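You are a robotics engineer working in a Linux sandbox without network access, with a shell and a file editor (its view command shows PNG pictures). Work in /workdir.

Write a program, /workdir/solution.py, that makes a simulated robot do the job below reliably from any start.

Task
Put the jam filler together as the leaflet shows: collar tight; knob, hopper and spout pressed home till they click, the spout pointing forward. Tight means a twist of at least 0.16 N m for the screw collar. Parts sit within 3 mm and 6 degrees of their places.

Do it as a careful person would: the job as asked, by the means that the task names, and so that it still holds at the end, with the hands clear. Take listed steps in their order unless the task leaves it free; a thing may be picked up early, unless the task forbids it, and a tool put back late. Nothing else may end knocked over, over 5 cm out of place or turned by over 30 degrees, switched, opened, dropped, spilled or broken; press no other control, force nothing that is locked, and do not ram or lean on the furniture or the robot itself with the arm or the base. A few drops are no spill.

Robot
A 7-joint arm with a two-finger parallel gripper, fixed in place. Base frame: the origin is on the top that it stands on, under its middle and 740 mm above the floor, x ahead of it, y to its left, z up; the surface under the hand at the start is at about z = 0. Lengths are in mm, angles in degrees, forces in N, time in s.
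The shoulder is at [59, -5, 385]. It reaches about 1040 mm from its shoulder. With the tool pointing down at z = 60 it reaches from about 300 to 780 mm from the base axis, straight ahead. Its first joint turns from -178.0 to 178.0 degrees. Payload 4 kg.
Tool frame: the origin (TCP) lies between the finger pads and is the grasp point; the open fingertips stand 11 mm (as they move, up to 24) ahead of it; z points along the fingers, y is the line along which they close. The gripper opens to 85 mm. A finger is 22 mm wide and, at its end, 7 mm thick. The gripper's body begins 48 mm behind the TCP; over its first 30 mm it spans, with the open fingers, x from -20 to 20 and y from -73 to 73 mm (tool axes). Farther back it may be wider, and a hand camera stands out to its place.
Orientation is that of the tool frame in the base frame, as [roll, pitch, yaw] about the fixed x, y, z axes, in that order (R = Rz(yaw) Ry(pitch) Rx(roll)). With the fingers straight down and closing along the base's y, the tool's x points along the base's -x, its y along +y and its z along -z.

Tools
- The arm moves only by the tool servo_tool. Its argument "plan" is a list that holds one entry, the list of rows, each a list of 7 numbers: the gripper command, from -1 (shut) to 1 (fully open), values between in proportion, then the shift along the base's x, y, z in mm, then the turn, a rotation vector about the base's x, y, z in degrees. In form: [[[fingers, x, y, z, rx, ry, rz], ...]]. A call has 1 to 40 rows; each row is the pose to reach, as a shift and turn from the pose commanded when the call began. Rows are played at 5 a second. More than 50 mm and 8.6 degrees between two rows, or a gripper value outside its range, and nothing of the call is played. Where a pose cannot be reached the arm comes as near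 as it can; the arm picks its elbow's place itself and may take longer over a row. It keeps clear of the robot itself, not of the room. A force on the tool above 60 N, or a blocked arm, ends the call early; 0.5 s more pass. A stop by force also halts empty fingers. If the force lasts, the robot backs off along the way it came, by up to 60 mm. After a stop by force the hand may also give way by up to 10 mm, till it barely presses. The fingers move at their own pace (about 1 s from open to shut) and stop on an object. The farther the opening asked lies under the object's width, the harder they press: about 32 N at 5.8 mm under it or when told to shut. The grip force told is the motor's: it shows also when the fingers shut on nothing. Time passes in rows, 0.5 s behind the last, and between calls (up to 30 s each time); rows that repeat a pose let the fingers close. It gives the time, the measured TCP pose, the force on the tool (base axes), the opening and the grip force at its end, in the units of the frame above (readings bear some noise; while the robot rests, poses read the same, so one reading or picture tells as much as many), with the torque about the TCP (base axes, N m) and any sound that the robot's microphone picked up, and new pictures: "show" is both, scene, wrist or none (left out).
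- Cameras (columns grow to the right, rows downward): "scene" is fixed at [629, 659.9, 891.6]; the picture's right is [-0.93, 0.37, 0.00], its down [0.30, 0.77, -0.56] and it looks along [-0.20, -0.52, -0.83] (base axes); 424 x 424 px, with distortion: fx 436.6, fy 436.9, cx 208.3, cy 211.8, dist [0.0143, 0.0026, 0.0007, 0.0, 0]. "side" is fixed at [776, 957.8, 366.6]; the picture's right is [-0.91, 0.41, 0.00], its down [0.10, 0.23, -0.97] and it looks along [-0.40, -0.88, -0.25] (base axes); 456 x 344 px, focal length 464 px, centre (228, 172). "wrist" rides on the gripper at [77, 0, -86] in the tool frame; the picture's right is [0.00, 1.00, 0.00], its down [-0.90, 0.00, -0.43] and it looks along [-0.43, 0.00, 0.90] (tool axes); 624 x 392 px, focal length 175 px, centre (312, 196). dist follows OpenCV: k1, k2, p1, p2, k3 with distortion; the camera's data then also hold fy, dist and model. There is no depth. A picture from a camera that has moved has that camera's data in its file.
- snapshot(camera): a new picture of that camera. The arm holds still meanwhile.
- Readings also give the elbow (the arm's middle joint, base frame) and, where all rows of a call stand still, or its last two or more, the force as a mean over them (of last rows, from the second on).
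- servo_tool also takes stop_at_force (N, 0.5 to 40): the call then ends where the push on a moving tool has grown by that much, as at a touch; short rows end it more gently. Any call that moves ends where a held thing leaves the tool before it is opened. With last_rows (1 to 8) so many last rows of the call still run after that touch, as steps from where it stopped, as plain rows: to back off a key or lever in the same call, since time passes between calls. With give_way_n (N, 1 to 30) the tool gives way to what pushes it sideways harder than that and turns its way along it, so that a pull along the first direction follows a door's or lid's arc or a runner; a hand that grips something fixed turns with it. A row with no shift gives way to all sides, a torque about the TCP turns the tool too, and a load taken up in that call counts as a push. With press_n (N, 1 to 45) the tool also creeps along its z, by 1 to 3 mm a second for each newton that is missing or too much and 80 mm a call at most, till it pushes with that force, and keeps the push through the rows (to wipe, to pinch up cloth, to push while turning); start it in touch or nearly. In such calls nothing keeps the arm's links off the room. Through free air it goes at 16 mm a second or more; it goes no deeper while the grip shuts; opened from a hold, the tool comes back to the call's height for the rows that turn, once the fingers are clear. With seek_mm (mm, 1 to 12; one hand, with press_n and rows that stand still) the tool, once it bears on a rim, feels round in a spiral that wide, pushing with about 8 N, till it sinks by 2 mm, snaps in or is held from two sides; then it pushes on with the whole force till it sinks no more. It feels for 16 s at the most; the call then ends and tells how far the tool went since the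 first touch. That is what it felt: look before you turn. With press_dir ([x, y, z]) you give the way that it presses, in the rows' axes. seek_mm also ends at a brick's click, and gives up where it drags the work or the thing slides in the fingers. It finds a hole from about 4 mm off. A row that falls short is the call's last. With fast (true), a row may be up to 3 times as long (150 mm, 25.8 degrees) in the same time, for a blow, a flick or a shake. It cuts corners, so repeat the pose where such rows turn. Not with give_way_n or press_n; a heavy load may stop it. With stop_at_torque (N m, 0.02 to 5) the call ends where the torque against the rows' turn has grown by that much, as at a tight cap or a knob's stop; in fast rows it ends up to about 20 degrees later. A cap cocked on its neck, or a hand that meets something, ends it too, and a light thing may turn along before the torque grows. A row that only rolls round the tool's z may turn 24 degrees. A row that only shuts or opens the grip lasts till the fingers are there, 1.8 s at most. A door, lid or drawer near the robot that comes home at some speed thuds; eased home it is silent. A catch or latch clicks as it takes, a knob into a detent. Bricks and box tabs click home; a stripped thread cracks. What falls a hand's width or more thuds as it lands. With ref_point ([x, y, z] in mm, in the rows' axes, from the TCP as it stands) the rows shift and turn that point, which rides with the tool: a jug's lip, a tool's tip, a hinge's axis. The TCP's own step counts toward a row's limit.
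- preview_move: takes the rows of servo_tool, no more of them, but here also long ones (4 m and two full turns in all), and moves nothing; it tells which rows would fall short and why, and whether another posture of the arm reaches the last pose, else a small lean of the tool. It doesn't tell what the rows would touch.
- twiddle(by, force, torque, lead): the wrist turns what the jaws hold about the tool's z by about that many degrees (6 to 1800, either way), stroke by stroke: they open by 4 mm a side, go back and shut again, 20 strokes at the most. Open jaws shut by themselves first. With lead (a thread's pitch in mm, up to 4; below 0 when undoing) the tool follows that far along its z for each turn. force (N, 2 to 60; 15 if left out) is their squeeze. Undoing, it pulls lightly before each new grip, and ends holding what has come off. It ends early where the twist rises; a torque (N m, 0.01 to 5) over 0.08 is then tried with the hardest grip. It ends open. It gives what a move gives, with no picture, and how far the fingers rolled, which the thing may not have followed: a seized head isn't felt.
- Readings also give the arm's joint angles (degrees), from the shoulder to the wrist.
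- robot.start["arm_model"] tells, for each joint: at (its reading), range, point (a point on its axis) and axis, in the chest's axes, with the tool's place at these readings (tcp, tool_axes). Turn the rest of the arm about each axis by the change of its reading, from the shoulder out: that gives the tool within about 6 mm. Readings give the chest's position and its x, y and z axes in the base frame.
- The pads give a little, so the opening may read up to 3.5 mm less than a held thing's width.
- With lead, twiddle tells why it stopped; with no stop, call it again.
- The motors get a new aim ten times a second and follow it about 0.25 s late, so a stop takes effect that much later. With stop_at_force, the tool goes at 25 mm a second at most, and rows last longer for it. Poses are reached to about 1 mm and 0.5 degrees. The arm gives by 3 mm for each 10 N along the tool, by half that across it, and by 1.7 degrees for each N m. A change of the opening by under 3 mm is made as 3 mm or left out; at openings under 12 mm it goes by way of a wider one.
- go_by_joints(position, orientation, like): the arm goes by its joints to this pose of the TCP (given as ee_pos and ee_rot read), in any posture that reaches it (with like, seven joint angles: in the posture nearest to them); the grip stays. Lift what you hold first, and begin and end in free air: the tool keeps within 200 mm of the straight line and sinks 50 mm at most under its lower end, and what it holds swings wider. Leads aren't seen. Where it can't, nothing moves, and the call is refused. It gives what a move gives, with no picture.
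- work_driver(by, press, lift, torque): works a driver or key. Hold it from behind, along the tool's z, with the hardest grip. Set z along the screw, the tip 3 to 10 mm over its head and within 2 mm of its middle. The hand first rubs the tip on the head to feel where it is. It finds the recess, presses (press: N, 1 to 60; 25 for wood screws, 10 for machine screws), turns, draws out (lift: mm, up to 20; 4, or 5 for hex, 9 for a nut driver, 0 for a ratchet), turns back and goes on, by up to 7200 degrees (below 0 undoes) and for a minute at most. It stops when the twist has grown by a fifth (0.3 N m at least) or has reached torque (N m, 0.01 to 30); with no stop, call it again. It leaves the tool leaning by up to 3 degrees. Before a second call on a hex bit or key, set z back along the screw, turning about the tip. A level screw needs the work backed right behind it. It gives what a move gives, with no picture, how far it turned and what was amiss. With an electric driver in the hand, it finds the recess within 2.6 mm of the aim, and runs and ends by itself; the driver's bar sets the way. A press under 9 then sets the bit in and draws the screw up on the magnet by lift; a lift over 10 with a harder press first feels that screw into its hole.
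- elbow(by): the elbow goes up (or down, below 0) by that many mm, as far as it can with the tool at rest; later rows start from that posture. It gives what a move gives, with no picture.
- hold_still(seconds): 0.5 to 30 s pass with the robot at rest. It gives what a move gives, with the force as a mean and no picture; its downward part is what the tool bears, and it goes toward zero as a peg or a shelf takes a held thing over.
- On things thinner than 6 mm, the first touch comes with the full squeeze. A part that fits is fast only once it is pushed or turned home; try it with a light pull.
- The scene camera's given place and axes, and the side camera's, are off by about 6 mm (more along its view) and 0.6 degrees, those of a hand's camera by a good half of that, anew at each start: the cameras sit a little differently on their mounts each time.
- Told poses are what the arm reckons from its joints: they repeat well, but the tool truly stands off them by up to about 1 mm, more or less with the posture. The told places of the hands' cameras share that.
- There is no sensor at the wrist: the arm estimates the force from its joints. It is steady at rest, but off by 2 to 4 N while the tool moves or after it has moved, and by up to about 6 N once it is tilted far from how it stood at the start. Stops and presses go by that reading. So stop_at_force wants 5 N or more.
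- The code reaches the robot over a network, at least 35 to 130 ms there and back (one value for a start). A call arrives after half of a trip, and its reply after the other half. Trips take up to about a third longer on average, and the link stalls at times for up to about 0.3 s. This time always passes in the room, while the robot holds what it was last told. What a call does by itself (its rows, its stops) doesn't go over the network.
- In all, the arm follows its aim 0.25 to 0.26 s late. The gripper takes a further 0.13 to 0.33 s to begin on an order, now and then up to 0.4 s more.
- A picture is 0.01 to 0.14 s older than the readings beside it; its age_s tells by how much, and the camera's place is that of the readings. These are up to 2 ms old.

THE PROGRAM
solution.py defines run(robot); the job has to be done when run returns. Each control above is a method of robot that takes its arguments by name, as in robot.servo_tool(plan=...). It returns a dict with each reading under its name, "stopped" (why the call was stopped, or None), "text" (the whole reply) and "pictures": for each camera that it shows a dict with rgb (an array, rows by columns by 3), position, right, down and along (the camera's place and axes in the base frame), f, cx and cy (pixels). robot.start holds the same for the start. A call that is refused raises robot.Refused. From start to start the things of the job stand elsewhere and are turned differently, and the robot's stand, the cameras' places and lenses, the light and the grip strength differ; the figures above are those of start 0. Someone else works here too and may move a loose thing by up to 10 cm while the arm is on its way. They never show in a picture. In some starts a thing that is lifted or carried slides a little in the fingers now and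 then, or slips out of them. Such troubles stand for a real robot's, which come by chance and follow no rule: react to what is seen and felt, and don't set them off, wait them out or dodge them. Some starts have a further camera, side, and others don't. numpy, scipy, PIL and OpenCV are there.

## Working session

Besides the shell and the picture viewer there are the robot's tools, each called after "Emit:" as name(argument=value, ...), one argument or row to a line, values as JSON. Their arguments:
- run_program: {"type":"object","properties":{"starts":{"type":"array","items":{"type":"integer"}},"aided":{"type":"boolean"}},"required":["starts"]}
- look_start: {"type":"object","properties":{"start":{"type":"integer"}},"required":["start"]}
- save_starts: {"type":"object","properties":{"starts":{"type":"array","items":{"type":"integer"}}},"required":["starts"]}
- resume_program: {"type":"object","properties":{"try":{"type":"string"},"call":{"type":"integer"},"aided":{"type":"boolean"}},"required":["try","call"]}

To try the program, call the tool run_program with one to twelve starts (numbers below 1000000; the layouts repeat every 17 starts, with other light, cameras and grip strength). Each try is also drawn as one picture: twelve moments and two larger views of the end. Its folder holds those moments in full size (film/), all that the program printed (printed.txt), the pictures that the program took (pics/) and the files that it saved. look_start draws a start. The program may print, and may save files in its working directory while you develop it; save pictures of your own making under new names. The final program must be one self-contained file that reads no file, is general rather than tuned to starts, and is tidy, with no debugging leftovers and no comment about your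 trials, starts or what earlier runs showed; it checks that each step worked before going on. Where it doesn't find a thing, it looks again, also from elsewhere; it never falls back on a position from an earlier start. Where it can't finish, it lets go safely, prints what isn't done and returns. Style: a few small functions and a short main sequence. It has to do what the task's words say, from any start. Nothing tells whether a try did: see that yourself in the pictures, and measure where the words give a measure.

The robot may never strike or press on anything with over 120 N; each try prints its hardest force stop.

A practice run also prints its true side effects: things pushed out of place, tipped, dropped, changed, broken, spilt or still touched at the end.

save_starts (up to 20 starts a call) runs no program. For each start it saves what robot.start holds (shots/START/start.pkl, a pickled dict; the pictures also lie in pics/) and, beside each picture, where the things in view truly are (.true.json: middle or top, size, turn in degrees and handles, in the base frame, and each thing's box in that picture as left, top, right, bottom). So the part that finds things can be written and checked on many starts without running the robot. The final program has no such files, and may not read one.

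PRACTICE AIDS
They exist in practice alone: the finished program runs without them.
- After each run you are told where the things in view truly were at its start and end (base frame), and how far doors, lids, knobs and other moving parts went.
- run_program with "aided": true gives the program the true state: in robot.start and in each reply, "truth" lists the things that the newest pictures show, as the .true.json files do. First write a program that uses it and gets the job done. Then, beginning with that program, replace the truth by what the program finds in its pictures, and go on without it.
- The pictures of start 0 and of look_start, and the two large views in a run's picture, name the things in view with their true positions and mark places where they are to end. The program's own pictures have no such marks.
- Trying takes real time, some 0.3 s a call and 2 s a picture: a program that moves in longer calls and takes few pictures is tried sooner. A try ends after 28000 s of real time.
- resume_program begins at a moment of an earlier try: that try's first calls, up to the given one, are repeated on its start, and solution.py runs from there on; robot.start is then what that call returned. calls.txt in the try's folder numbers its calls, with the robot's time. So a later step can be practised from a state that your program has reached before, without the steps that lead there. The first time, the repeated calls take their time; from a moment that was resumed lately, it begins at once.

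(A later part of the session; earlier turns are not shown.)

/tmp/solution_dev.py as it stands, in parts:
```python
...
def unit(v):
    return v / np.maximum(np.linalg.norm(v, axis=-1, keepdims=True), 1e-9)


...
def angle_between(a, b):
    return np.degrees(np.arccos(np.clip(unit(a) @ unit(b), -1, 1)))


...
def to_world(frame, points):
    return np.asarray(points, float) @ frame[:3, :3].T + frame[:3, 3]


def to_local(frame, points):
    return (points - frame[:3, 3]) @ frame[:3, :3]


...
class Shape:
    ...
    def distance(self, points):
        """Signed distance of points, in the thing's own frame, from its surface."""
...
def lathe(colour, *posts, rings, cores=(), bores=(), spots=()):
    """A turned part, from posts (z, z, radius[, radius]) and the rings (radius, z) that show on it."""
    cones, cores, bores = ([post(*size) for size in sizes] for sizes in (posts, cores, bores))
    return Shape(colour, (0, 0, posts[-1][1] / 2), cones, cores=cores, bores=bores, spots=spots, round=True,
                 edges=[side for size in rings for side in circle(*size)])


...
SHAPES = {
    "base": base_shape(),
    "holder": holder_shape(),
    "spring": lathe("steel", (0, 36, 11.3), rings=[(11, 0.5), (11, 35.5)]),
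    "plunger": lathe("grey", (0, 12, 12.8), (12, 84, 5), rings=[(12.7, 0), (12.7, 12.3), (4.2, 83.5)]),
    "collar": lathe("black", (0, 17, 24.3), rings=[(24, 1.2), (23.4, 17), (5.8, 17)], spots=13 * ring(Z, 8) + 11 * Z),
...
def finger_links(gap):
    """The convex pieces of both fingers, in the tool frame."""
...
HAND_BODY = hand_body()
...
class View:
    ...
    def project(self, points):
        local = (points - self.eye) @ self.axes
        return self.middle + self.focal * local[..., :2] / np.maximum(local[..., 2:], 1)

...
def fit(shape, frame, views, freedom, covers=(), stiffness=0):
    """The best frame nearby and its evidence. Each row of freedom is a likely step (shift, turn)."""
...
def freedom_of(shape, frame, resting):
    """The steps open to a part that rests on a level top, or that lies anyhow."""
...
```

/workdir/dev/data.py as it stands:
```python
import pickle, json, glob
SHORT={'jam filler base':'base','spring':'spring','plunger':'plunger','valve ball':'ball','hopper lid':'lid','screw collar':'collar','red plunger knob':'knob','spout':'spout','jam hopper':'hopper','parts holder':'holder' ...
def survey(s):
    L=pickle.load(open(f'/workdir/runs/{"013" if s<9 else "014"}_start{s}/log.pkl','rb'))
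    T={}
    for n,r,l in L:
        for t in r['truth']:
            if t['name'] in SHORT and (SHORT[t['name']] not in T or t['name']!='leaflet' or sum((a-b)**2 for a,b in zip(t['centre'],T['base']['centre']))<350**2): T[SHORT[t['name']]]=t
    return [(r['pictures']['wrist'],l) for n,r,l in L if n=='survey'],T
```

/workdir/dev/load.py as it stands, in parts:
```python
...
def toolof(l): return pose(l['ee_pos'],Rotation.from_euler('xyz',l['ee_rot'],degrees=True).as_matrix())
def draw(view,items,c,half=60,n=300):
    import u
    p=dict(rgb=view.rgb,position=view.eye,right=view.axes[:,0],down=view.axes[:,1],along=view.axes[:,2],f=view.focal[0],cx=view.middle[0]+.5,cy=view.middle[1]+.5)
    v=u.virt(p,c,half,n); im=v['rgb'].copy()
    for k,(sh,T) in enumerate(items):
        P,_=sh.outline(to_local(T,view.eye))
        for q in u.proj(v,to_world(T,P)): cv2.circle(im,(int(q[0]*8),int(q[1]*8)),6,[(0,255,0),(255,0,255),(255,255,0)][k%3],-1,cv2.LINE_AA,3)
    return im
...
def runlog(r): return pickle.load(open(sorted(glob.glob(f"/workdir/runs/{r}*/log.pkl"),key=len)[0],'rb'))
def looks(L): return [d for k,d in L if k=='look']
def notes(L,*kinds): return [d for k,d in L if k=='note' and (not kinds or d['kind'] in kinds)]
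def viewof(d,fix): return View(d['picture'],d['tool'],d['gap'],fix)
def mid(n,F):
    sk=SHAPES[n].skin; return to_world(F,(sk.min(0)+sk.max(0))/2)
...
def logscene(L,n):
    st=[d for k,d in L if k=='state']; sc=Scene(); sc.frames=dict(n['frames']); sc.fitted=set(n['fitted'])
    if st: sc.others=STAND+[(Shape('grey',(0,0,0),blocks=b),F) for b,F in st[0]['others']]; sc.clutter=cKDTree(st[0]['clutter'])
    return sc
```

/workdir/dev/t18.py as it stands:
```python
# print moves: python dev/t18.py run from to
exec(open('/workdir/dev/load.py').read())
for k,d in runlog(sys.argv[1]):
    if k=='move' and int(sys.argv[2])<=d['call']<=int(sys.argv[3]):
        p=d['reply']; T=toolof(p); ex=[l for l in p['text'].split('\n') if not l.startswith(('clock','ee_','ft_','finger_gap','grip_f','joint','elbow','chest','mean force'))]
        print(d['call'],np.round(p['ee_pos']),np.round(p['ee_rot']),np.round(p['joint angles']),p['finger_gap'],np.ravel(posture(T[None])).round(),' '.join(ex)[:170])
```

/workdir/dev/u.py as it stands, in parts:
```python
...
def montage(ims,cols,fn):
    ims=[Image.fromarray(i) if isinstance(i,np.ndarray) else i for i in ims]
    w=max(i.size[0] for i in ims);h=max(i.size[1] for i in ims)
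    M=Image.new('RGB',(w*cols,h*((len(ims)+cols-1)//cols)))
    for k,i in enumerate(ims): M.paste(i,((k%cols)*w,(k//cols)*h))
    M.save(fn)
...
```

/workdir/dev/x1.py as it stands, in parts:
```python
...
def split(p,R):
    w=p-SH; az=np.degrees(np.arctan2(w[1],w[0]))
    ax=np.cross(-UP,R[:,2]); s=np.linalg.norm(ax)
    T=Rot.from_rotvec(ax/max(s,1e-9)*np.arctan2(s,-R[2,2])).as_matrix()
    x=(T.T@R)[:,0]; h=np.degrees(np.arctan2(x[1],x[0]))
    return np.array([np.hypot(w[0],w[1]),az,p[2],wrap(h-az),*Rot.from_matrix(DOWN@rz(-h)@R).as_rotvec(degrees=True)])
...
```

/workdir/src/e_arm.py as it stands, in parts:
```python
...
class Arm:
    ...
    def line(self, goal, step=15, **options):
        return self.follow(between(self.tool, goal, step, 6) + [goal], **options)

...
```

```bash
cd /workdir && sed -n 278,300p src/g_job.py; python dev/t18.py 027_start20 174 183; python - <<'E'
exec(open('/workdir/dev/load.py').read())
for k,d in runlog('027_start20'):
    if k=='move' and d['call'] in (178,): print(d['reply']['text'])
E
grep -v '^ *[0-9]* *[0-9]*s \(refit\|held\)' runs/027_start20/trace.txt | sed -n 1,200p | cut -c1-170 | sed -n '/install spout/,/install ball/p' | head -70
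```

```text
def lower(arm, name, tool):
    """Lowers the held part into its seat, or lifts it again if it bears on the rim. Tells whether it went in."""
    seat = SEATS[name]
    depth, last = seat.mouth - seat.free, max(seat.end - seat.free, -4) - 1.5
    arm.settle(moved(tool, (depth + 3) * Z))
    heights = [*np.arange(depth + 1, max(depth - 9, last), -2), *np.arange(depth - 11, last, -4), last, last]
    arm.follow([moved(tool, height * Z) for height in heights], stop_at_force=7)
    note("lower", name, arm.tool @ arm.hold, arm.tool[2, 3] - tool[2, 3], text=f"{bool(arm.reply['stopped'])} {(arm.tool - tool)[:2, 3].round(1)} {arm.reply['ft_force']}")
    if arm.tool[2, 3] - tool[2, 3] <= min(7, depth / 2):
        return True
    arm.line(moved(arm.tool, (tool[2, 3] + depth + 4 - arm.tool[2, 3]) * Z))
    return False


def insert(arm, scene, name):
    """Gets the held part into its seat."""
    for probes in PROBES:
        tool = aim(arm, scene, name)
        aside = unit(np.array([np.cross(tool[:3, 1], -Z), tool[:3, 1] * [1, 1, 0]])) * SEATS[name].step
        if any(lower(arm, name, moved(tool, probe @ aside)) for probe in np.array(probes)):
            return
    raise Trouble(f"the {name} doesn't go in")

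175 [ 432. -326.   99.] [180.   0. -62.] [-42.  48.  -2.  96.   3.  35. -23.] 0.0 [-21.  45.] 
177 [ 432. -326.   99.] [180.   0. -62.] [-42.  48.  -2.  96.   3.  35. -23.] 28.1 [-21.  45.] 
178 [ 294. -419.   90.] [-180.    5.  -91.] [-62.  50.   1.  95.  -6.  39. -24.] 28.1 [-29.  47.] 
179 [ 294. -419.   90.] [-180.    5.  -91.] [-62.  50.   1.  95.  -6.  39. -24.] 36.0 [-29.  47.] 
180 [ 291. -420.  140.] [180.   3. -91.] [-60.  44.   3.  96.  -5.  44. -25.] 36.0 [-29.  46.] 
181 [ 214. -432.  127.] [-180.    0.   -2.] [-81.  44. -16. 103.  20.  36.  51.] 36.0 [68. 38.] 
183 [ 153. -391.   65.] [180.  -0. -92.] [-74.  47.   4. 116.  -9.  18.  -6.] 36.0 [-15.  26.] 
clock: 457.8
ee_pos: [294.4, -419.2, 90.1]
ee_rot: [-179.6, 5.0, -91.0]
ft_force: [-0.4, 2.0, 40.5]
mean force: [-0.41, 2.06, 40.28]
ft_torque: [1.34, -0.34, 0.13]
finger_gap: 28.1
grip_force: 0.0
joint angles: [-62.0, 49.9, 1.1, 95.1, -5.6, 39.3, -23.7]
elbow: [206.1, -287.0, 656.1]
joints allow a turn about the tool's z of: [200.0, -260.0]
chest position: [-0.0, 0.1, 384.9]
chest axes: [[1.0, 0.0, 0.0004], [0.0, 1.0, -0.0005], [-0.0004, 0.0005, 1.0]]
--- 170 install spout
176 682s close spout 0.17 err [0.5 0.7 0.1] tilt 108/109 yaw 1.1 
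176 708s aside spout 40.51  width 14 rank 3.25 z 0.5
spout: the arm didn't get there (out of reach)
186 748s close spout 0.18 err [0.7 0.6 0.3] tilt 109/109 yaw 2.0 
186 761s aside spout 38.83  width 14 rank 2.5 z 4.5
spout: the arm didn't get there (out of reach)
196 803s close spout 0.17 err [0.5 0.7 0.4] tilt 109/109 yaw 3.4 
196 824s aside spout 40.90  width 14 rank 2.5 z 4.5
spout: the arm didn't get there (out of reach)
206 862s close spout 0.17 err [0.5 0.8 0.4] tilt 109/109 yaw 3.5 
206 874s aside spout 40.94  width 14 rank 2.5 z 4.5
spout: the arm didn't get there (out of reach)
216 907s close spout 0.17 err [0.6 0.8 0.4] tilt 109/109 yaw 5.2 
216 920s aside spout 42.31  width 14 rank 2.5 z 4.5
spout: the arm didn't get there (out of reach)
226 952s close spout 0.18 err [0.7 0.8 0.3] tilt 109/109 yaw 3.0 
226 963s aside spout 39.56  width 14 rank 2.5 z 4.5
spout: the arm didn't get there (out of reach)
236 994s close spout 0.16 err [0.5 0.7 0.2] tilt 108/109 yaw 6.6 
236 1007s slide spout 0.00  [-0.90773669 -0.41954035  0.        ]
248 1054s close spout 0.15 err [ 0.3  0.5 -0.1] tilt 108/108 yaw 1.3 
254 1076s close spout 0.16 err [0.3 0.6 0.1] tilt 108/108 yaw 4.1 
254 1086s aside spout 37.74  width 14 rank 2.5 z 4.5
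spout: the arm didn't get there (out of reach)
264 1124s close spout 0.17 err [0.2 0.5 0.1] tilt 108/108 yaw 4.0 
264 1136s aside spout 37.72  width 14 rank 2.5 z 4.5
spout: the arm didn't get there (out of reach)
274 1174s close spout 0.17 err [0.1 0.6 0.2] tilt 108/108 yaw 7.6 
274 1186s aside spout 38.53  width 14 rank 4.0 z 4.5
277 1198s hover spout 0.33 err [0.4 0.7 0.2] tilt 108/108 yaw 8.6 d [0.3 0.1 0. ] 
295 1235s close spout 0.22 err [ 0.3 -2.  -1.3] tilt 91/90 yaw -6.7 
295 1236s plan spout 17.14  tilt 53 width 23 rank 5.4
298 1242s hover spout 0.27 err [ 0.5 -2.3 -1.3] tilt 91/90 yaw -5.6 d [ 0.2 -0.3  0. ] 
315 1270s lower spout -5.57  False [0.3 0.2] [0.5, 0.0, 2.7]
321 1280s seated spout 0.35 err [-0.8  0.5 -1. ] tilt 3/4 yaw 0.1 d [-1.4  1.  -0.7] paint 0.45
330      * ['heard: snap'] None [246.4, -356.8, 121.8] 0.0
330 1295s push spout 24.00  True [-1.3, 2.0, 21.3] [  0.    5.2 -12.8]
335 1305s seated spout 0.38 err [-2.1 -0.1 -1.3] tilt 2/0 yaw 1.7 d [-1.5 -0.7 -0.9] paint 0.67
--- 335 install ball
```

```bash
cd /workdir && python - <<'E'
exec(open('/workdir/dev/load.py').read())
L=runlog('027_start20')
n=[d for d in notes(L,'aside')][0]
sc=logscene(L,n)
print({k:v[:3,3].round() for k,v in sc.frames.items()})
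for s,F in sc.others[3:]: print(s.blocks,F.round(2))
for k,d in L:
    if k=='move' and d['call']>=176 and d['call']<=280 and np.linalg.norm(d['reply']['ft_force'])>8:
        p=d['reply']; T=toolof(p); print(d['call'],p['ee_pos'],p['ee_rot'],p['ft_force'],p['ft_torque'],p['finger_gap'])
        F=np.array(p['ft_force']); M=np.array(p['ft_torque'])*1000; r=np.cross(F,M)/(F@F); print('   line through',r.round(),'tool',(r@T[:3,:3]).round())
        pts=to_world(T,np.concatenate(finger_links(p['finger_gap'])+[HAND_BODY]))
        for nm in sc.frames:
            dd=SHAPES[nm].distance(to_local(sc.frames[nm],pts))
            if dd.min()<25: print('   ',nm,dd.min().round(1),to_local(T,pts[dd.argmin()]).round())
        for s,Fm in sc.others:
            dd=s.distance(to_local(Fm,pts))
            if dd.min()<40: print('   other',s.blocks,dd.min().round(1),to_local(T,pts[dd.argmin()]).round())
print(n['truth'].keys())
E
ls runs/027_start20 runs/027_start20/film | head -40; cat runs/027_start20/calls.txt | sed -n 176,182p | cut -c1-250
```

```text
{'base': array([ 321., -352.,    0.]), 'holder': array([ 504., -316.,    0.]), 'hopper': array([ 504., -391.,   10.]), 'lid': array([ 390., -195.,    0.]), 'collar': array([ 296., -353.,   93.]), 'knob': array([ 296., -354.,  153.]), 'ball': array([ 567., -302.,    0.]), 'plunger': array([ 297., -354.,   82.]), 'spout': array([ 292., -411.,   21.]), 'spring': array([ 296., -354.,   46.])}
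[(np.float64(269.08259143798455), 152, -250, 2)] [[  -1.     -0.      0.    352.21]
 [   0.     -0.45    0.89 -559.32]
 [   0.      0.89    0.45  132.76]
 [   0.      0.      0.      1.  ]]
[(900, 200, 0, 900)] [[  -1.     -0.      0.    352.21]
 [   0.     -1.      0.   -869.32]
 [   0.     -0.      1.     -0.  ]
 [   0.      0.      0.      1.  ]]
178 [294.4, -419.2, 90.1] [-179.6, 5.0, -91.0] [-0.4, 2.0, 40.5] [1.34, -0.34, 0.13] 28.1
   line through [ 9. 33. -2.] tool [-33.  -8.   4.]
    knob 1.1 [-53.  -4. -80.]
    plunger 16.3 [-53.  -4. -80.]
   other [(np.float64(269.08259143798455), 152, -250, 2)] 35.7 [104. -18. -77.]
188 [294.7, -419.2, 89.3] [179.7, 5.5, -91.0] [-0.5, -0.9, 36.3] [1.65, -0.21, -0.01] 28.1
   line through [ 6. 45.  1.] tool [-45.  -5.   3.]
    knob 2.0 [-53.   4. -80.]
    plunger 16.9 [-53.  -4. -80.]
   other [(np.float64(269.08259143798455), 152, -250, 2)] 34.3 [104. -18. -77.]
198 [295.4, -419.6, 89.1] [179.4, 5.5, -91.1] [-0.3, -0.2, 32.8] [1.52, -0.16, 0.14] 28.1
   line through [ 5. 46.  0.] tool [-46.  -4.   4.]
    knob 2.2 [-53.   4. -80.]
    plunger 17.2 [-53.   4. -80.]
   other [(np.float64(269.08259143798455), 152, -250, 2)] 33.8 [104. -18. -77.]
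208 [295.4, -419.6, 88.8] [179.5, 5.6, -91.2] [-0.5, -1.2, 33.3] [1.5, -0.29, 0.04] 28.1
   line through [ 9. 45.  2.] tool [-45.  -8.   3.]
    knob 2.4 [-53.   4. -80.]
    plunger 17.3 [-53.   4. -80.]
   other [(np.float64(269.08259143798455), 152, -250, 2)] 33.4 [104. -18. -77.]
218 [295.0, -419.6, 89.0] [178.8, 5.5, -91.2] [-0.2, -0.8, 34.5] [1.55, -0.05, 0.08] 28.1
   line through [ 1. 45.  1.] tool [-45.  -1.   3.]
    knob 2.2 [-53.   4. -80.]
    plunger 17.1 [-53.   4. -80.]
   other [(np.float64(269.08259143798455), 152, -250, 2)] 33.6 [104. -18. -77.]
228 [295.6, -419.6, 88.9] [179.4, 5.5, -90.8] [0.6, 0.2, 35.1] [1.52, -0.06, -0.05] 28.1
   line through [ 2. 43. -0.] tool [-43.  -1.   4.]
    knob 2.2 [-53.   4. -80.]
    plunger 17.2 [-53.  -4. -80.]
   other [(np.float64(269.08259143798455), 152, -250, 2)] 33.7 [104. -18. -77.]
256 [297.6, -420.4, 89.2] [179.3, 5.1, -90.7] [0.4, -0.7, 35.8] [1.56, 0.07, 0.14] 27.6
   line through [-2. 44.  1.] tool [-43.   3.   3.]
    knob 2.3 [-53.   4. -80.]
    plunger 17.1 [-53.   4. -80.]
   other [(np.float64(269.08259143798455), 152, -250, 2)] 33.9 [104. -18. -77.]
266 [297.5, -421.0, 89.1] [179.6, 5.0, -90.4] [-1.3, 0.3, 34.9] [1.35, -0.36, -0.05] 27.6
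   line through [10. 39.  0.] tool [-39. -10.   3.]
    knob 2.8 [-53.   4. -80.]
    plunger 17.5 [-53.   4. -80.]
   other [(np.float64(269.08259143798455), 152, -250, 2)] 33.7 [104. -18. -77.]
dict_keys(['base', 'spring', 'plunger', 'ball', 'lid', 'collar', 'knob', 'spout', 'hopper', 'holder'])
runs/027_start20:
calls.txt
film
film.png
log.pkl
pics
printed.txt
solution.py
trace.txt

runs/027_start20/film:
00_0s.png
01_61s.png
02_89s.png
03_117s.png
04_148s.png
05_188s.png
06_339s.png
07_425s.png
08_582s.png
09_749s.png
10_931s.png
11_1141s.png
176 434.5 s snapshot
177 453.9 s servo_tool
178 457.8 s servo_tool
179 459.9 s servo_tool
180 461.7 s servo_tool
181 466.5 s servo_tool
182 466.6 s snapshot
```

```bash
cd /workdir && sed -n '/install plunger/,/install collar/p' runs/027_start18/trace.txt | cut -c1-150; cat dev/t19.py dev/t25.py dev/t7.py
```

```text
--- 51 install plunger
 55 334s close plunger 0.31 err [-1.8 -0.2  0. ] tilt 0/0 
 55 335s plan plunger 2.76  tilt 0 width 10 rank 0.0
 58 340s hover plunger 0.32 err [-2.2 -1.1  0. ] tilt 0/0 d [-0.4 -0.8  0. ] 
 67      * [] stopped in row 4: the held thing left the tool; the commanded pose is now the measured one [404.1, 434.2, 171.1] 0.0
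plunger: the plunger left the fingers
 83 377s survey plunger 0.11 err [-9.9 30.  33. ] tilt 0/96 
 97 402s survey plunger 0.08 err [-296.6 -108.9    0.4] tilt 96/96 
111 427s survey plunger 0.09 err [-214.1 -309.8    0.4] tilt 96/96 
125 453s survey plunger 0.16 err [-180.8  360.2    0.4] tilt 96/96 
129 464s close plunger 0.09 err [-181.8  358.4    0.4] tilt 96/96 
129 465s wider plunger 0.11 err [-146.4  307.9    0.4] tilt 96/96 
129 465s wider plunger 0.10 err [-145.5  296.     0.3] tilt 93/96 anyhow
143 497s survey plunger 0.12 err [-222.9  -78.6    0.4] tilt 96/96 
157 526s survey plunger 0.15 err [-7.7 30.2 33. ] tilt 0/96 
161 535s close plunger 0.19 err [-4.  -0.4  0.4] tilt 96/96 
161 536s wider plunger 0.19 err [-5.  -0.1  0.4] tilt 96/96 
plunger: the plunger wasn't found
167 546s close plunger 0.21 err [-0.9 -0.5  0.4] tilt 96/96 
167 547s wider plunger 0.21 err [-0.9 -0.5  0.4] tilt 96/96 
167 549s aside plunger 15.63  width 10 rank 0.5 z -0.0
170 555s hover plunger 0.27 err [-1.5 -1.   0.4] tilt 96/96 d [-0.6 -0.5  0. ] 
186 583s close plunger 0.22 err [-4.3 -0.1  0.4] tilt 96/96 
186 583s plan plunger 10.46  tilt 45 width 10 rank 1.0
189 590s hover plunger 0.32 err [-6.6 -3.   0.4] tilt 96/96 d [-2.4 -2.9  0. ] 
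199 608s held plunger 0.26 err [-1.1 -0.7 -9.8] tilt 4/1 d [ -0.8  -0.4 -13.8] 10.1
199 609s refit base 0.38 err [-1.3 -0.6 -0.5] tilt 0/0 yaw 0.5 sight 0.39
201 611s held plunger 0.33 err [ -0.4   0.1 -10.3] tilt 0/4 d [0.1 0.1 0.1] 10.1
201 612s refit base 0.36 err [-0.9 -0.8 -0.5] tilt 0/0 yaw 0.4 sight 0.37
206 619s lower plunger 12.36  True [-0. -0.] [0.7, -2.8, 0.5]
211 628s lower plunger -1.94  False [0.3 0.3] [-0.6, -3.1, 2.2]
217 638s refit base 0.41 err [-1.3 -0.8 -0.5] tilt 0/0 yaw 0.4 sight 1.52
217 639s seated plunger 0.21 err [-1.9 -0.6 -1.9] tilt 0/0 d [-0.3 -0.8 -1.9] paint 0.95
--- 217 install collar
# spout (or other) plans in all layouts, from the old surveys
exec(open('/workdir/dev/load.py').read())
import data
FIX=pickle.load(open('/workdir/dev/fix.pkl','rb'))
name=sys.argv[2] if len(sys.argv)>2 else 'spout'
def desc(sc,p):
    F=sc.frames[name]; g=p.grasp; tip=to_world(g.tool,[0,0,fingertip(g.width)])
    return f"cost {p.cost:.1f} rank {g.cost:.1f} w{g.width} tip {tip[[0,2]].round(1)} tilts {angle_between((F@g.tool)[:3,2],-Z):.0f},{angle_between((p.goal@g.tool)[:3,2],-Z):.0f} cam {'up' if (p.goal@g.tool)[2,0]>0 else 'down'} spin {spin_of(sc,p.goal):.0f}"
for s in eval(sys.argv[1]):
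    S,T=data.survey(s); V=[View(p,toolof(l),l['finger_gap'],FIX[s]) for p,l in S]
    sc=Scene(); P,miss,sine=triangulate(feature_matches(V)); sc.others=STAND+find_leaflet(P[(abs(miss)<1)&(sine>.12)]); sc.views=V
    sc.frames=pickle.load(open(f'/workdir/dev/fr{s}.pkl','rb')); sc.clutter=cKDTree(np.r_[find_clutter(V,sc.frames['base'][:3,3]),np.zeros((1,3))])
    for n in list(SEATS)[:list(SEATS).index(name)]: sc.frames[n]=seat_frame(sc,n,SEATS[n].end); sc.fitted.add(n)
    t=time.time(); out=f"{s}:"
    for _ in range(3):
        d=seat_plan(sc,name,sc.frames[name]); a=None if d and d.cost<25 else aside_plan(sc,name)
        if d and (not a or d.cost<a.cost+5): out+=" SEAT "+desc(sc,d); break
        if not a: out+=f' NONE {part_in_the_way(sc,name)}'; break
        out+=" aside "+desc(sc,a)+f" (direct {d and round(d.cost)});"; sc.frames[name]=a.goal
    print(out,f"{time.time()-t:.0f}s",flush=True)
# plans for all parts with the present obstacle models, from logged surveys
exec(open('/workdir/dev/t7.py').read().split("if __name__")[0])
for r in sys.argv[1:]:
    L=runlog(r); st=[d for k,d in L if k=='state'][0]; V=[viewof(d,st['fix']) for d in looks(L)[:11]]
    sc=Scene(); sc.views=V[:7]; sc.frames=dict(st['frames']); P,miss,sine=triangulate(feature_matches(V)); sc.others=STAND+find_leaflet(P[(abs(miss)<1)&(sine>.12)])
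    sc.clutter=cKDTree(np.r_[find_clutter(V,st['frames']['base'][:3,3]),np.zeros((1,3))])
    for d in notes(L,'close')[::-1]: 
        if d['value']>.09 and np.linalg.norm(mid(d['name'],d['frame'])-st['truth'].get(d['name'],dict(centre=0))['centre'])<10: sc.frames[d['name']]=d['frame']
    out=r
    for n in SEATS:
        if n in sc.frames:
            p=seat_plan(sc,n,sc.frames[n]); out+=f" {n[:3]} {p and round(p.cost)}"
            if n=='spout': out+=f" spot {to_local(sc.frames['base'],free_spot(sc,n))[:2].round()}"
        sc.frames[n]=seat_frame(sc,n,SEATS[n].end); sc.fitted.add(n)
    print(out,flush=True)
exec(open('/workdir/dev/load.py').read())
def scene_at(L,call):
    st=[d for k,d in L if k=='state' and d['call']<=call][-1]; sc=Scene(); n=[d for d in notes(L) if d['call']<=call][-1]
    sc.frames,sc.fitted=dict(n['frames']),set(n["fitted"]); sc.others=STAND+[(Shape('grey',(0,0,0),blocks=b),f) for b,f in st['others']]; sc.clutter=cKDTree(st['clutter'])
    sc.views=[viewof(d,st['fix']) for d in looks(L)[:7]]
    return sc
if __name__=='__main__':
    L=runlog('016_start2'); sc=scene_at(L,27)
    for c,g in picks(sc,'spring',sc.frames['spring'])[:6]: print(round(c,2),g.cost,g.tool[:3,2])
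    sc=scene_at(L,178); P=picks(sc,'spout',sc.frames['spout']); print(len(P))
    for c,g in P[:12]: print(round(c,2),g.cost,g.width,g.tool[:3,2])
```

```bash
cd /workdir && python - <<'E'
exec(open('/workdir/dev/load.py').read())
L=runlog('027_start18'); fix=[d for k,d in L if k=='state'][0]['fix']
ims=[]
for n in notes(L,'close','hover','held'):
    if n['name']=='plunger' and n['call']>160:
        lk=[d for d in looks(L) if d['call']<=n['call']][-1]; v=viewof(lk,fix)
        c=mid('plunger',n['frame'])
        ims+= [draw(v,[],c,60,300),draw(v,[(SHAPES['plunger'],n['frame'])],c,60,300)]
        print(n['call'],n['kind'],n['truth']['plunger'])
montage(ims[:12],4,'/workdir/dev/m.png')
E
```

```text
161 close {'name': 'plunger', 'centre': [449.0, 358.0, 9.0], 'size': [26.0, 26.0, 84.0], 'yaw': -166.0, 'tilt': 96, 'foot_top_z': [-10.0, 29.0]}
167 close {'name': 'plunger', 'centre': [449.0, 358.0, 9.0], 'size': [26.0, 26.0, 84.0], 'yaw': -166.0, 'tilt': 96, 'foot_top_z': [-10.0, 29.0]}
170 hover {'name': 'plunger', 'centre': [449.0, 358.0, 9.0], 'size': [26.0, 26.0, 84.0], 'yaw': -166.0, 'tilt': 96, 'foot_top_z': [-10.0, 29.0]}
186 close {'name': 'plunger', 'centre': [83.0, 489.0, 9.0], 'size': [26.0, 26.0, 84.0], 'yaw': 103.0, 'tilt': 96, 'foot_top_z': [-10.0, 29.0]}
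189 hover {'name': 'plunger', 'centre': [83.0, 489.0, 9.0], 'size': [26.0, 26.0, 84.0], 'yaw': 103.0, 'tilt': 96, 'foot_top_z': [-10.0, 29.0]}
199 held {'name': 'plunger', 'centre': [321.0, 534.0, 198.0], 'size': [26.0, 26.0, 84.0], 'yaw': -8.0, 'tilt': 1, 'foot_top_z': [156.0, 241.0]}
201 held {'name': 'plunger', 'centre': [320.0, 534.0, 171.0], 'size': [26.0, 26.0, 84.0], 'yaw': -8.0, 'tilt': 4, 'foot_top_z': [128.0, 214.0]}
```

View /workdir/dev/m.png

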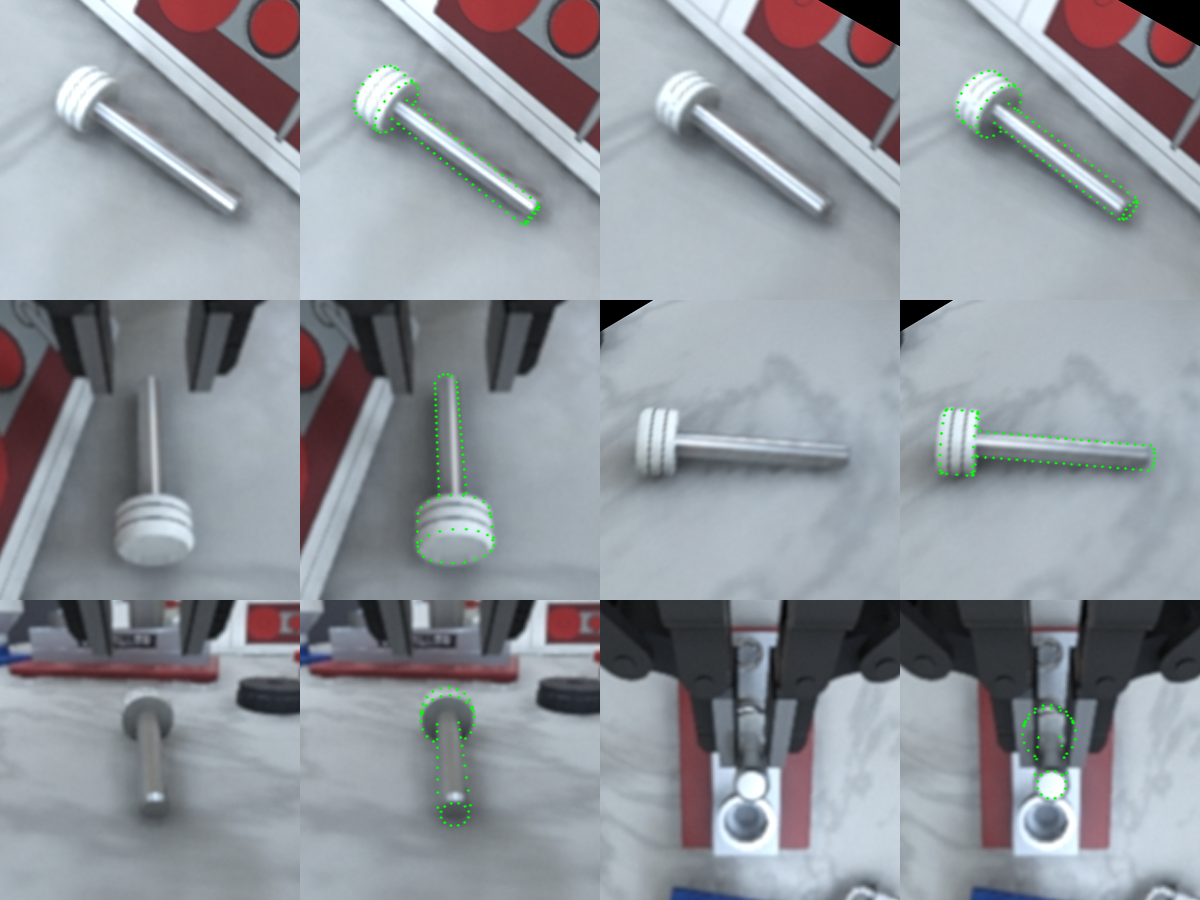

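```bash
cd /workdir && python - <<'E'
exec(open('/workdir/dev/load.py').read())
import u
L=runlog('027_start18'); fix=[d for k,d in L if k=='state'][0]['fix']
ims=[]
for call,c0,yaw in ((186,[83,489,9],None),(167,[449,358,9],None)):
    n=[n for n in notes(L,'close') if n['call']==call][0]
    F=n['frame'].copy(); F[:3,3]+=np.array(c0)-mid('plunger',F)
    V=[viewof(d,fix) for d in looks(L) if d['call']<=call][-2:]
    for v in V:
        # resample on the plane through the axis, facing the camera
        ax=F[:3,2]; to=unit(v.eye-mid('plunger',F)); side=unit(np.cross(ax,to))
        s=np.arange(-8,94,.1); t=np.arange(-18,18,.1)
        G=F[:3,3]+s[None,:,None]*ax+t[:,None,None]*side
        im=cv2.remap(v.rgb,v.project(G).astype(np.float32),None,cv2.INTER_CUBIC).copy()
        for z in range(0,90,4): cv2.line(im,(80+z*10,0),(80+z*10,20 if z%20 else 45),(255,0,0),1)
        for r in (-13,-5,5,13): cv2.line(im,(0,180+r*10),(30,180+r*10),(255,0,0),1); cv2.line(im,(600,180+r*10),(630,180+r*10),(255,0,0),1)
        print(angle_between(to,ax).round(),np.linalg.norm(v.eye-F[:3,3]).round())
        ims.append(im)
cv2.imwrite('/workdir/dev/m.png',np.vstack(ims)[...,::-1])
E
```

```text
95.0 200.0
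93.0 250.0
96.0 199.0
64.0 277.0
```

View /workdir/dev/m.png

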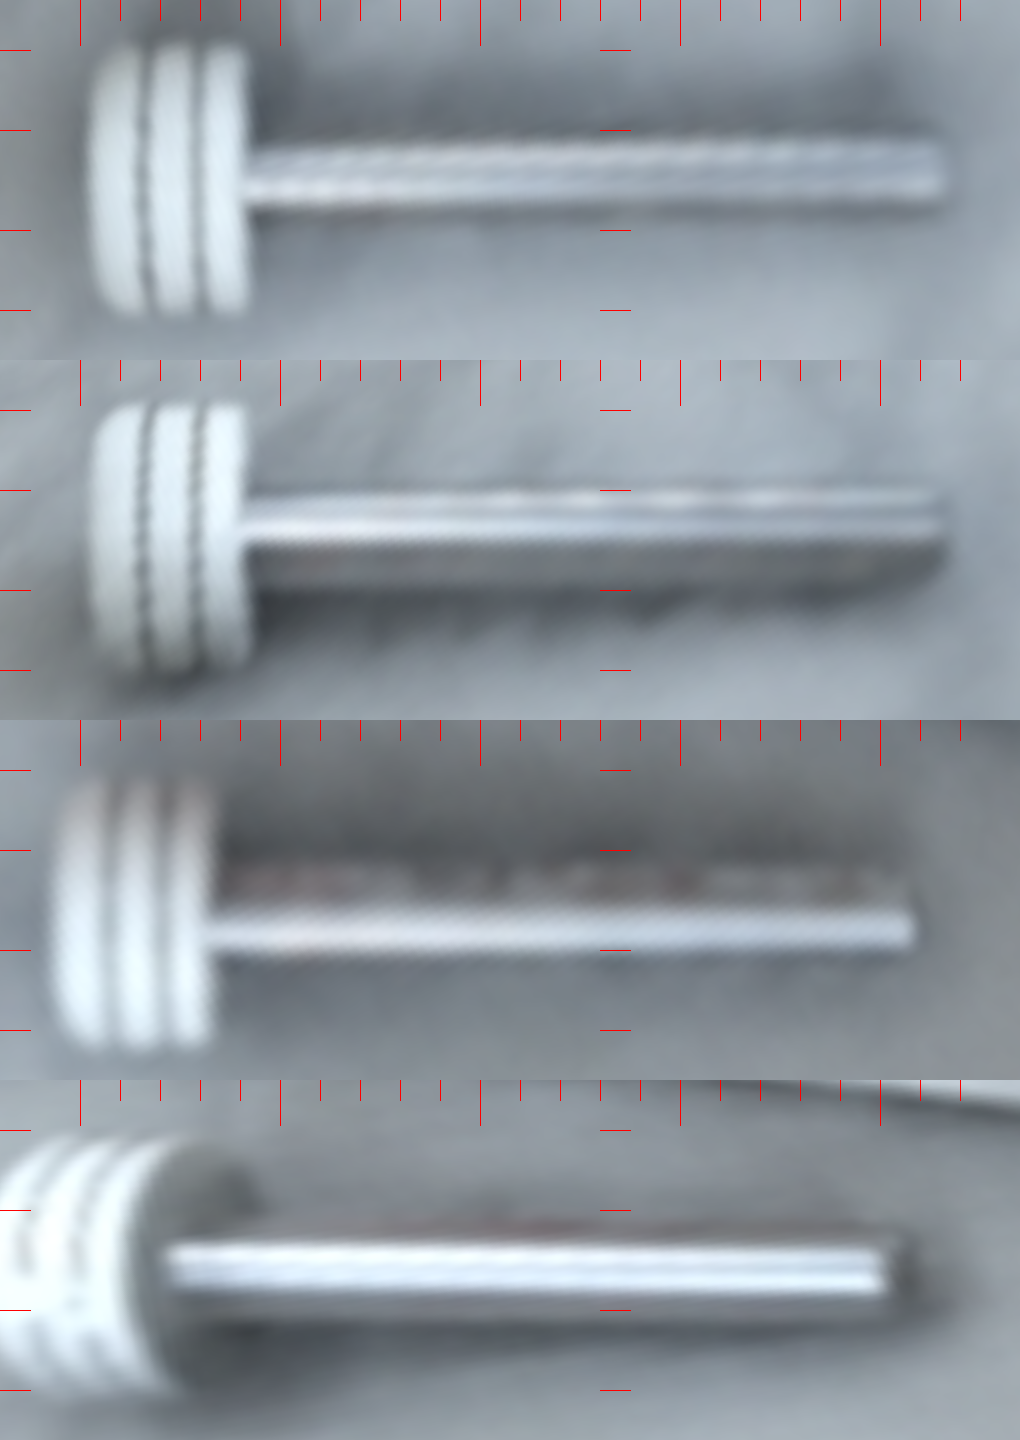

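```bash
cd /workdir && cat > dev/t26.py <<'E'
# compare plunger models on logged close views
exec(open('/workdir/dev/load.py').read())
M={'old':SHAPES['plunger'],
 'new':lathe("grey",(0,15,12.9),(15,84,5),rings=[(12.2,0.5),(12.9,5),(12.9,10),(12.7,15),(4.2,83.5)]),
 'new2':lathe("grey",(0,15,12.9),(15,84,5),rings=[(12.2,0.5),(12.7,15),(4.2,83.5)])}
R={k:[] for k in M}
for r in sorted(glob.glob('/workdir/runs/02[3457]_start*')):
    L=runlog(r.split('/')[-1]+'/..'+'/'+r.split('/')[-1]) if 0 else pickle.load(open(r+'/log.pkl','rb'))
    st=[d for k,d in L if k=='state']
    if not st: continue
    fix=st[0]['fix']
    for n in notes(L,'close'):
        if n['name']=='plunger' and n['value']>.15:
            V=[viewof(d,fix) for d in looks(L) if d['call']<=n['call']][-2:]; out=r[-12:]
            for k,sh in M.items():
                F,e=fit(sh,n['frame'],V,freedom_of(sh,n['frame'],True)/2); err=mid('plunger',F)-n['truth']['plunger']['centre']
                R[k].append([e,np.hypot(*err[:2])]); out+=f" | {k} {e:.2f} {err[:2].round(1)}"
            print(out)
for k in R: print(k,np.mean(R[k],0))
E
python dev/t26.py
```

```text
s/023_start0 | old 0.36 [1.2 1.3] | new 0.35 [1.1 1.2] | new2 0.33 [1.1 1. ]
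s/023_start5 | old 0.34 [-2.  -0.1] | new 0.37 [-1.   0.6] | new2 0.33 [-0.7  0.7]
s/023_start5 | old 0.35 [0.4 1.9] | new 0.38 [0.5 1.8] | new2 0.32 [0.5 1.8]
s/023_start7 | old 0.32 [-1.7 -0.9] | new 0.36 [-1.4 -0.5] | new2 0.32 [-1.4 -0.5]
s/023_start9 | old 0.39 [0.7 2.2] | new 0.38 [0.8 2.1] | new2 0.37 [0.9 1.9]
s/024_start0 | old 0.33 [1.6 1.4] | new 0.35 [1.6 1.9] | new2 0.30 [1.2 0.6]
/024_start12 | old 0.35 [-0.5  1.8] | new 0.36 [-0.6  1.7] | new2 0.34 [-0.7  2.2]
/024_start14 | old 0.32 [1.7 0.2] | new 0.33 [1.6 0.4] | new2 0.29 [1.8 0.1]
/024_start15 | old 0.31 [-1.2  2. ] | new 0.33 [-1.2  2. ] | new2 0.31 [-0.8  1.9]
s/024_start7 | old 0.33 [-1.5 -1.3] | new 0.35 [-1.2 -0.8] | new2 0.30 [-1.3 -0.7]
s/024_start9 | old 0.40 [0.6 2.4] | new 0.38 [0.7 2.3] | new2 0.38 [0.7 1.8]
s/025_start0 | old 0.35 [0.9 0.9] | new 0.36 [0.9 0.7] | new2 0.32 [0.8 0.6]
/025_start10 | old 0.38 [-0.5  1.9] | new 0.40 [-0.6  1.9] | new2 0.36 [-0.5  2.2]
/025_start11 | old 0.29 [-1.  -2.1] | new 0.31 [-1.6 -2.2] | new2 0.26 [-0.8 -1.9]
/025_start14 | old 0.33 [ 2.  -0.4] | new 0.34 [1.7 0.6] | new2 0.29 [1.7 0.4]
/025_start16 | old 0.34 [0.4 1.3] | new 0.37 [-0.   1.5] | new2 0.34 [-0.3  1.6]
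s/025_start2 | old 0.36 [0.  0.4] | new 0.39 [1.  0.6] | new2 0.36 [1.2 0.6]
s/025_start6 | old 0.34 [0.7 0.4] | new 0.32 [0.7 0.4] | new2 0.28 [0.7 0.4]
s/025_start8 | old 0.31 [-0.5  2.2] | new 0.32 [0.1 1.2] | new2 0.28 [0.7 0. ]
s/027_start0 | old 0.33 [0.8 0.7] | new 0.35 [0.6 1.3] | new2 0.31 [0.6 1.2]
/027_start13 | old 0.33 [ 0.6 -1. ] | new 0.36 [ 0.2 -1.1] | new2 0.32 [ 0.1 -1.1]
/027_start16 | old 0.32 [0.3 1.5] | new 0.34 [-0.1  1.7] | new2 0.31 [-0.2  1.9]
/027_start18 | old 0.34 [-1.8 -0.2] | new 0.34 [-1.9 -0.1] | new2 0.31 [-1.7 -0.6]
/027_start18 | old 0.24 [-4.  -0.5] | new 0.20 [-3.8  0.8] | new2 0.27 [-5.   0.2]
/027_start18 | old 0.25 [-3.4 -1.6] | new 0.24 [-3.4  0.8] | new2 0.28 [-3.5  0.6]
/027_start18 | old 0.27 [-4.3 -0.1] | new 0.28 [-2.   0.2] | new2 0.31 [-2.1  0.1]
s/027_start2 | old 0.35 [ 0.7 -0.1] | new 0.36 [ 1.2 -0.1] | new2 0.32 [ 1.3 -0.1]
/027_start20 | old 0.33 [-0.5  0.8] | new 0.37 [-0.3  0.6] | new2 0.34 [-0.3  0.4]
/027_start21 | old 0.28 [-1.2  0.7] | new 0.30 [-1.6  0.6] | new2 0.29 [-2.2 -0.1]
/027_start22 | old 0.35 [-3.   0.2] | new 0.37 [-2.7  0.2] | new2 0.33 [-2.4  0.2]
old [0.33 1.94]
new [0.34 1.83]
new2 [0.31 1.79]
```

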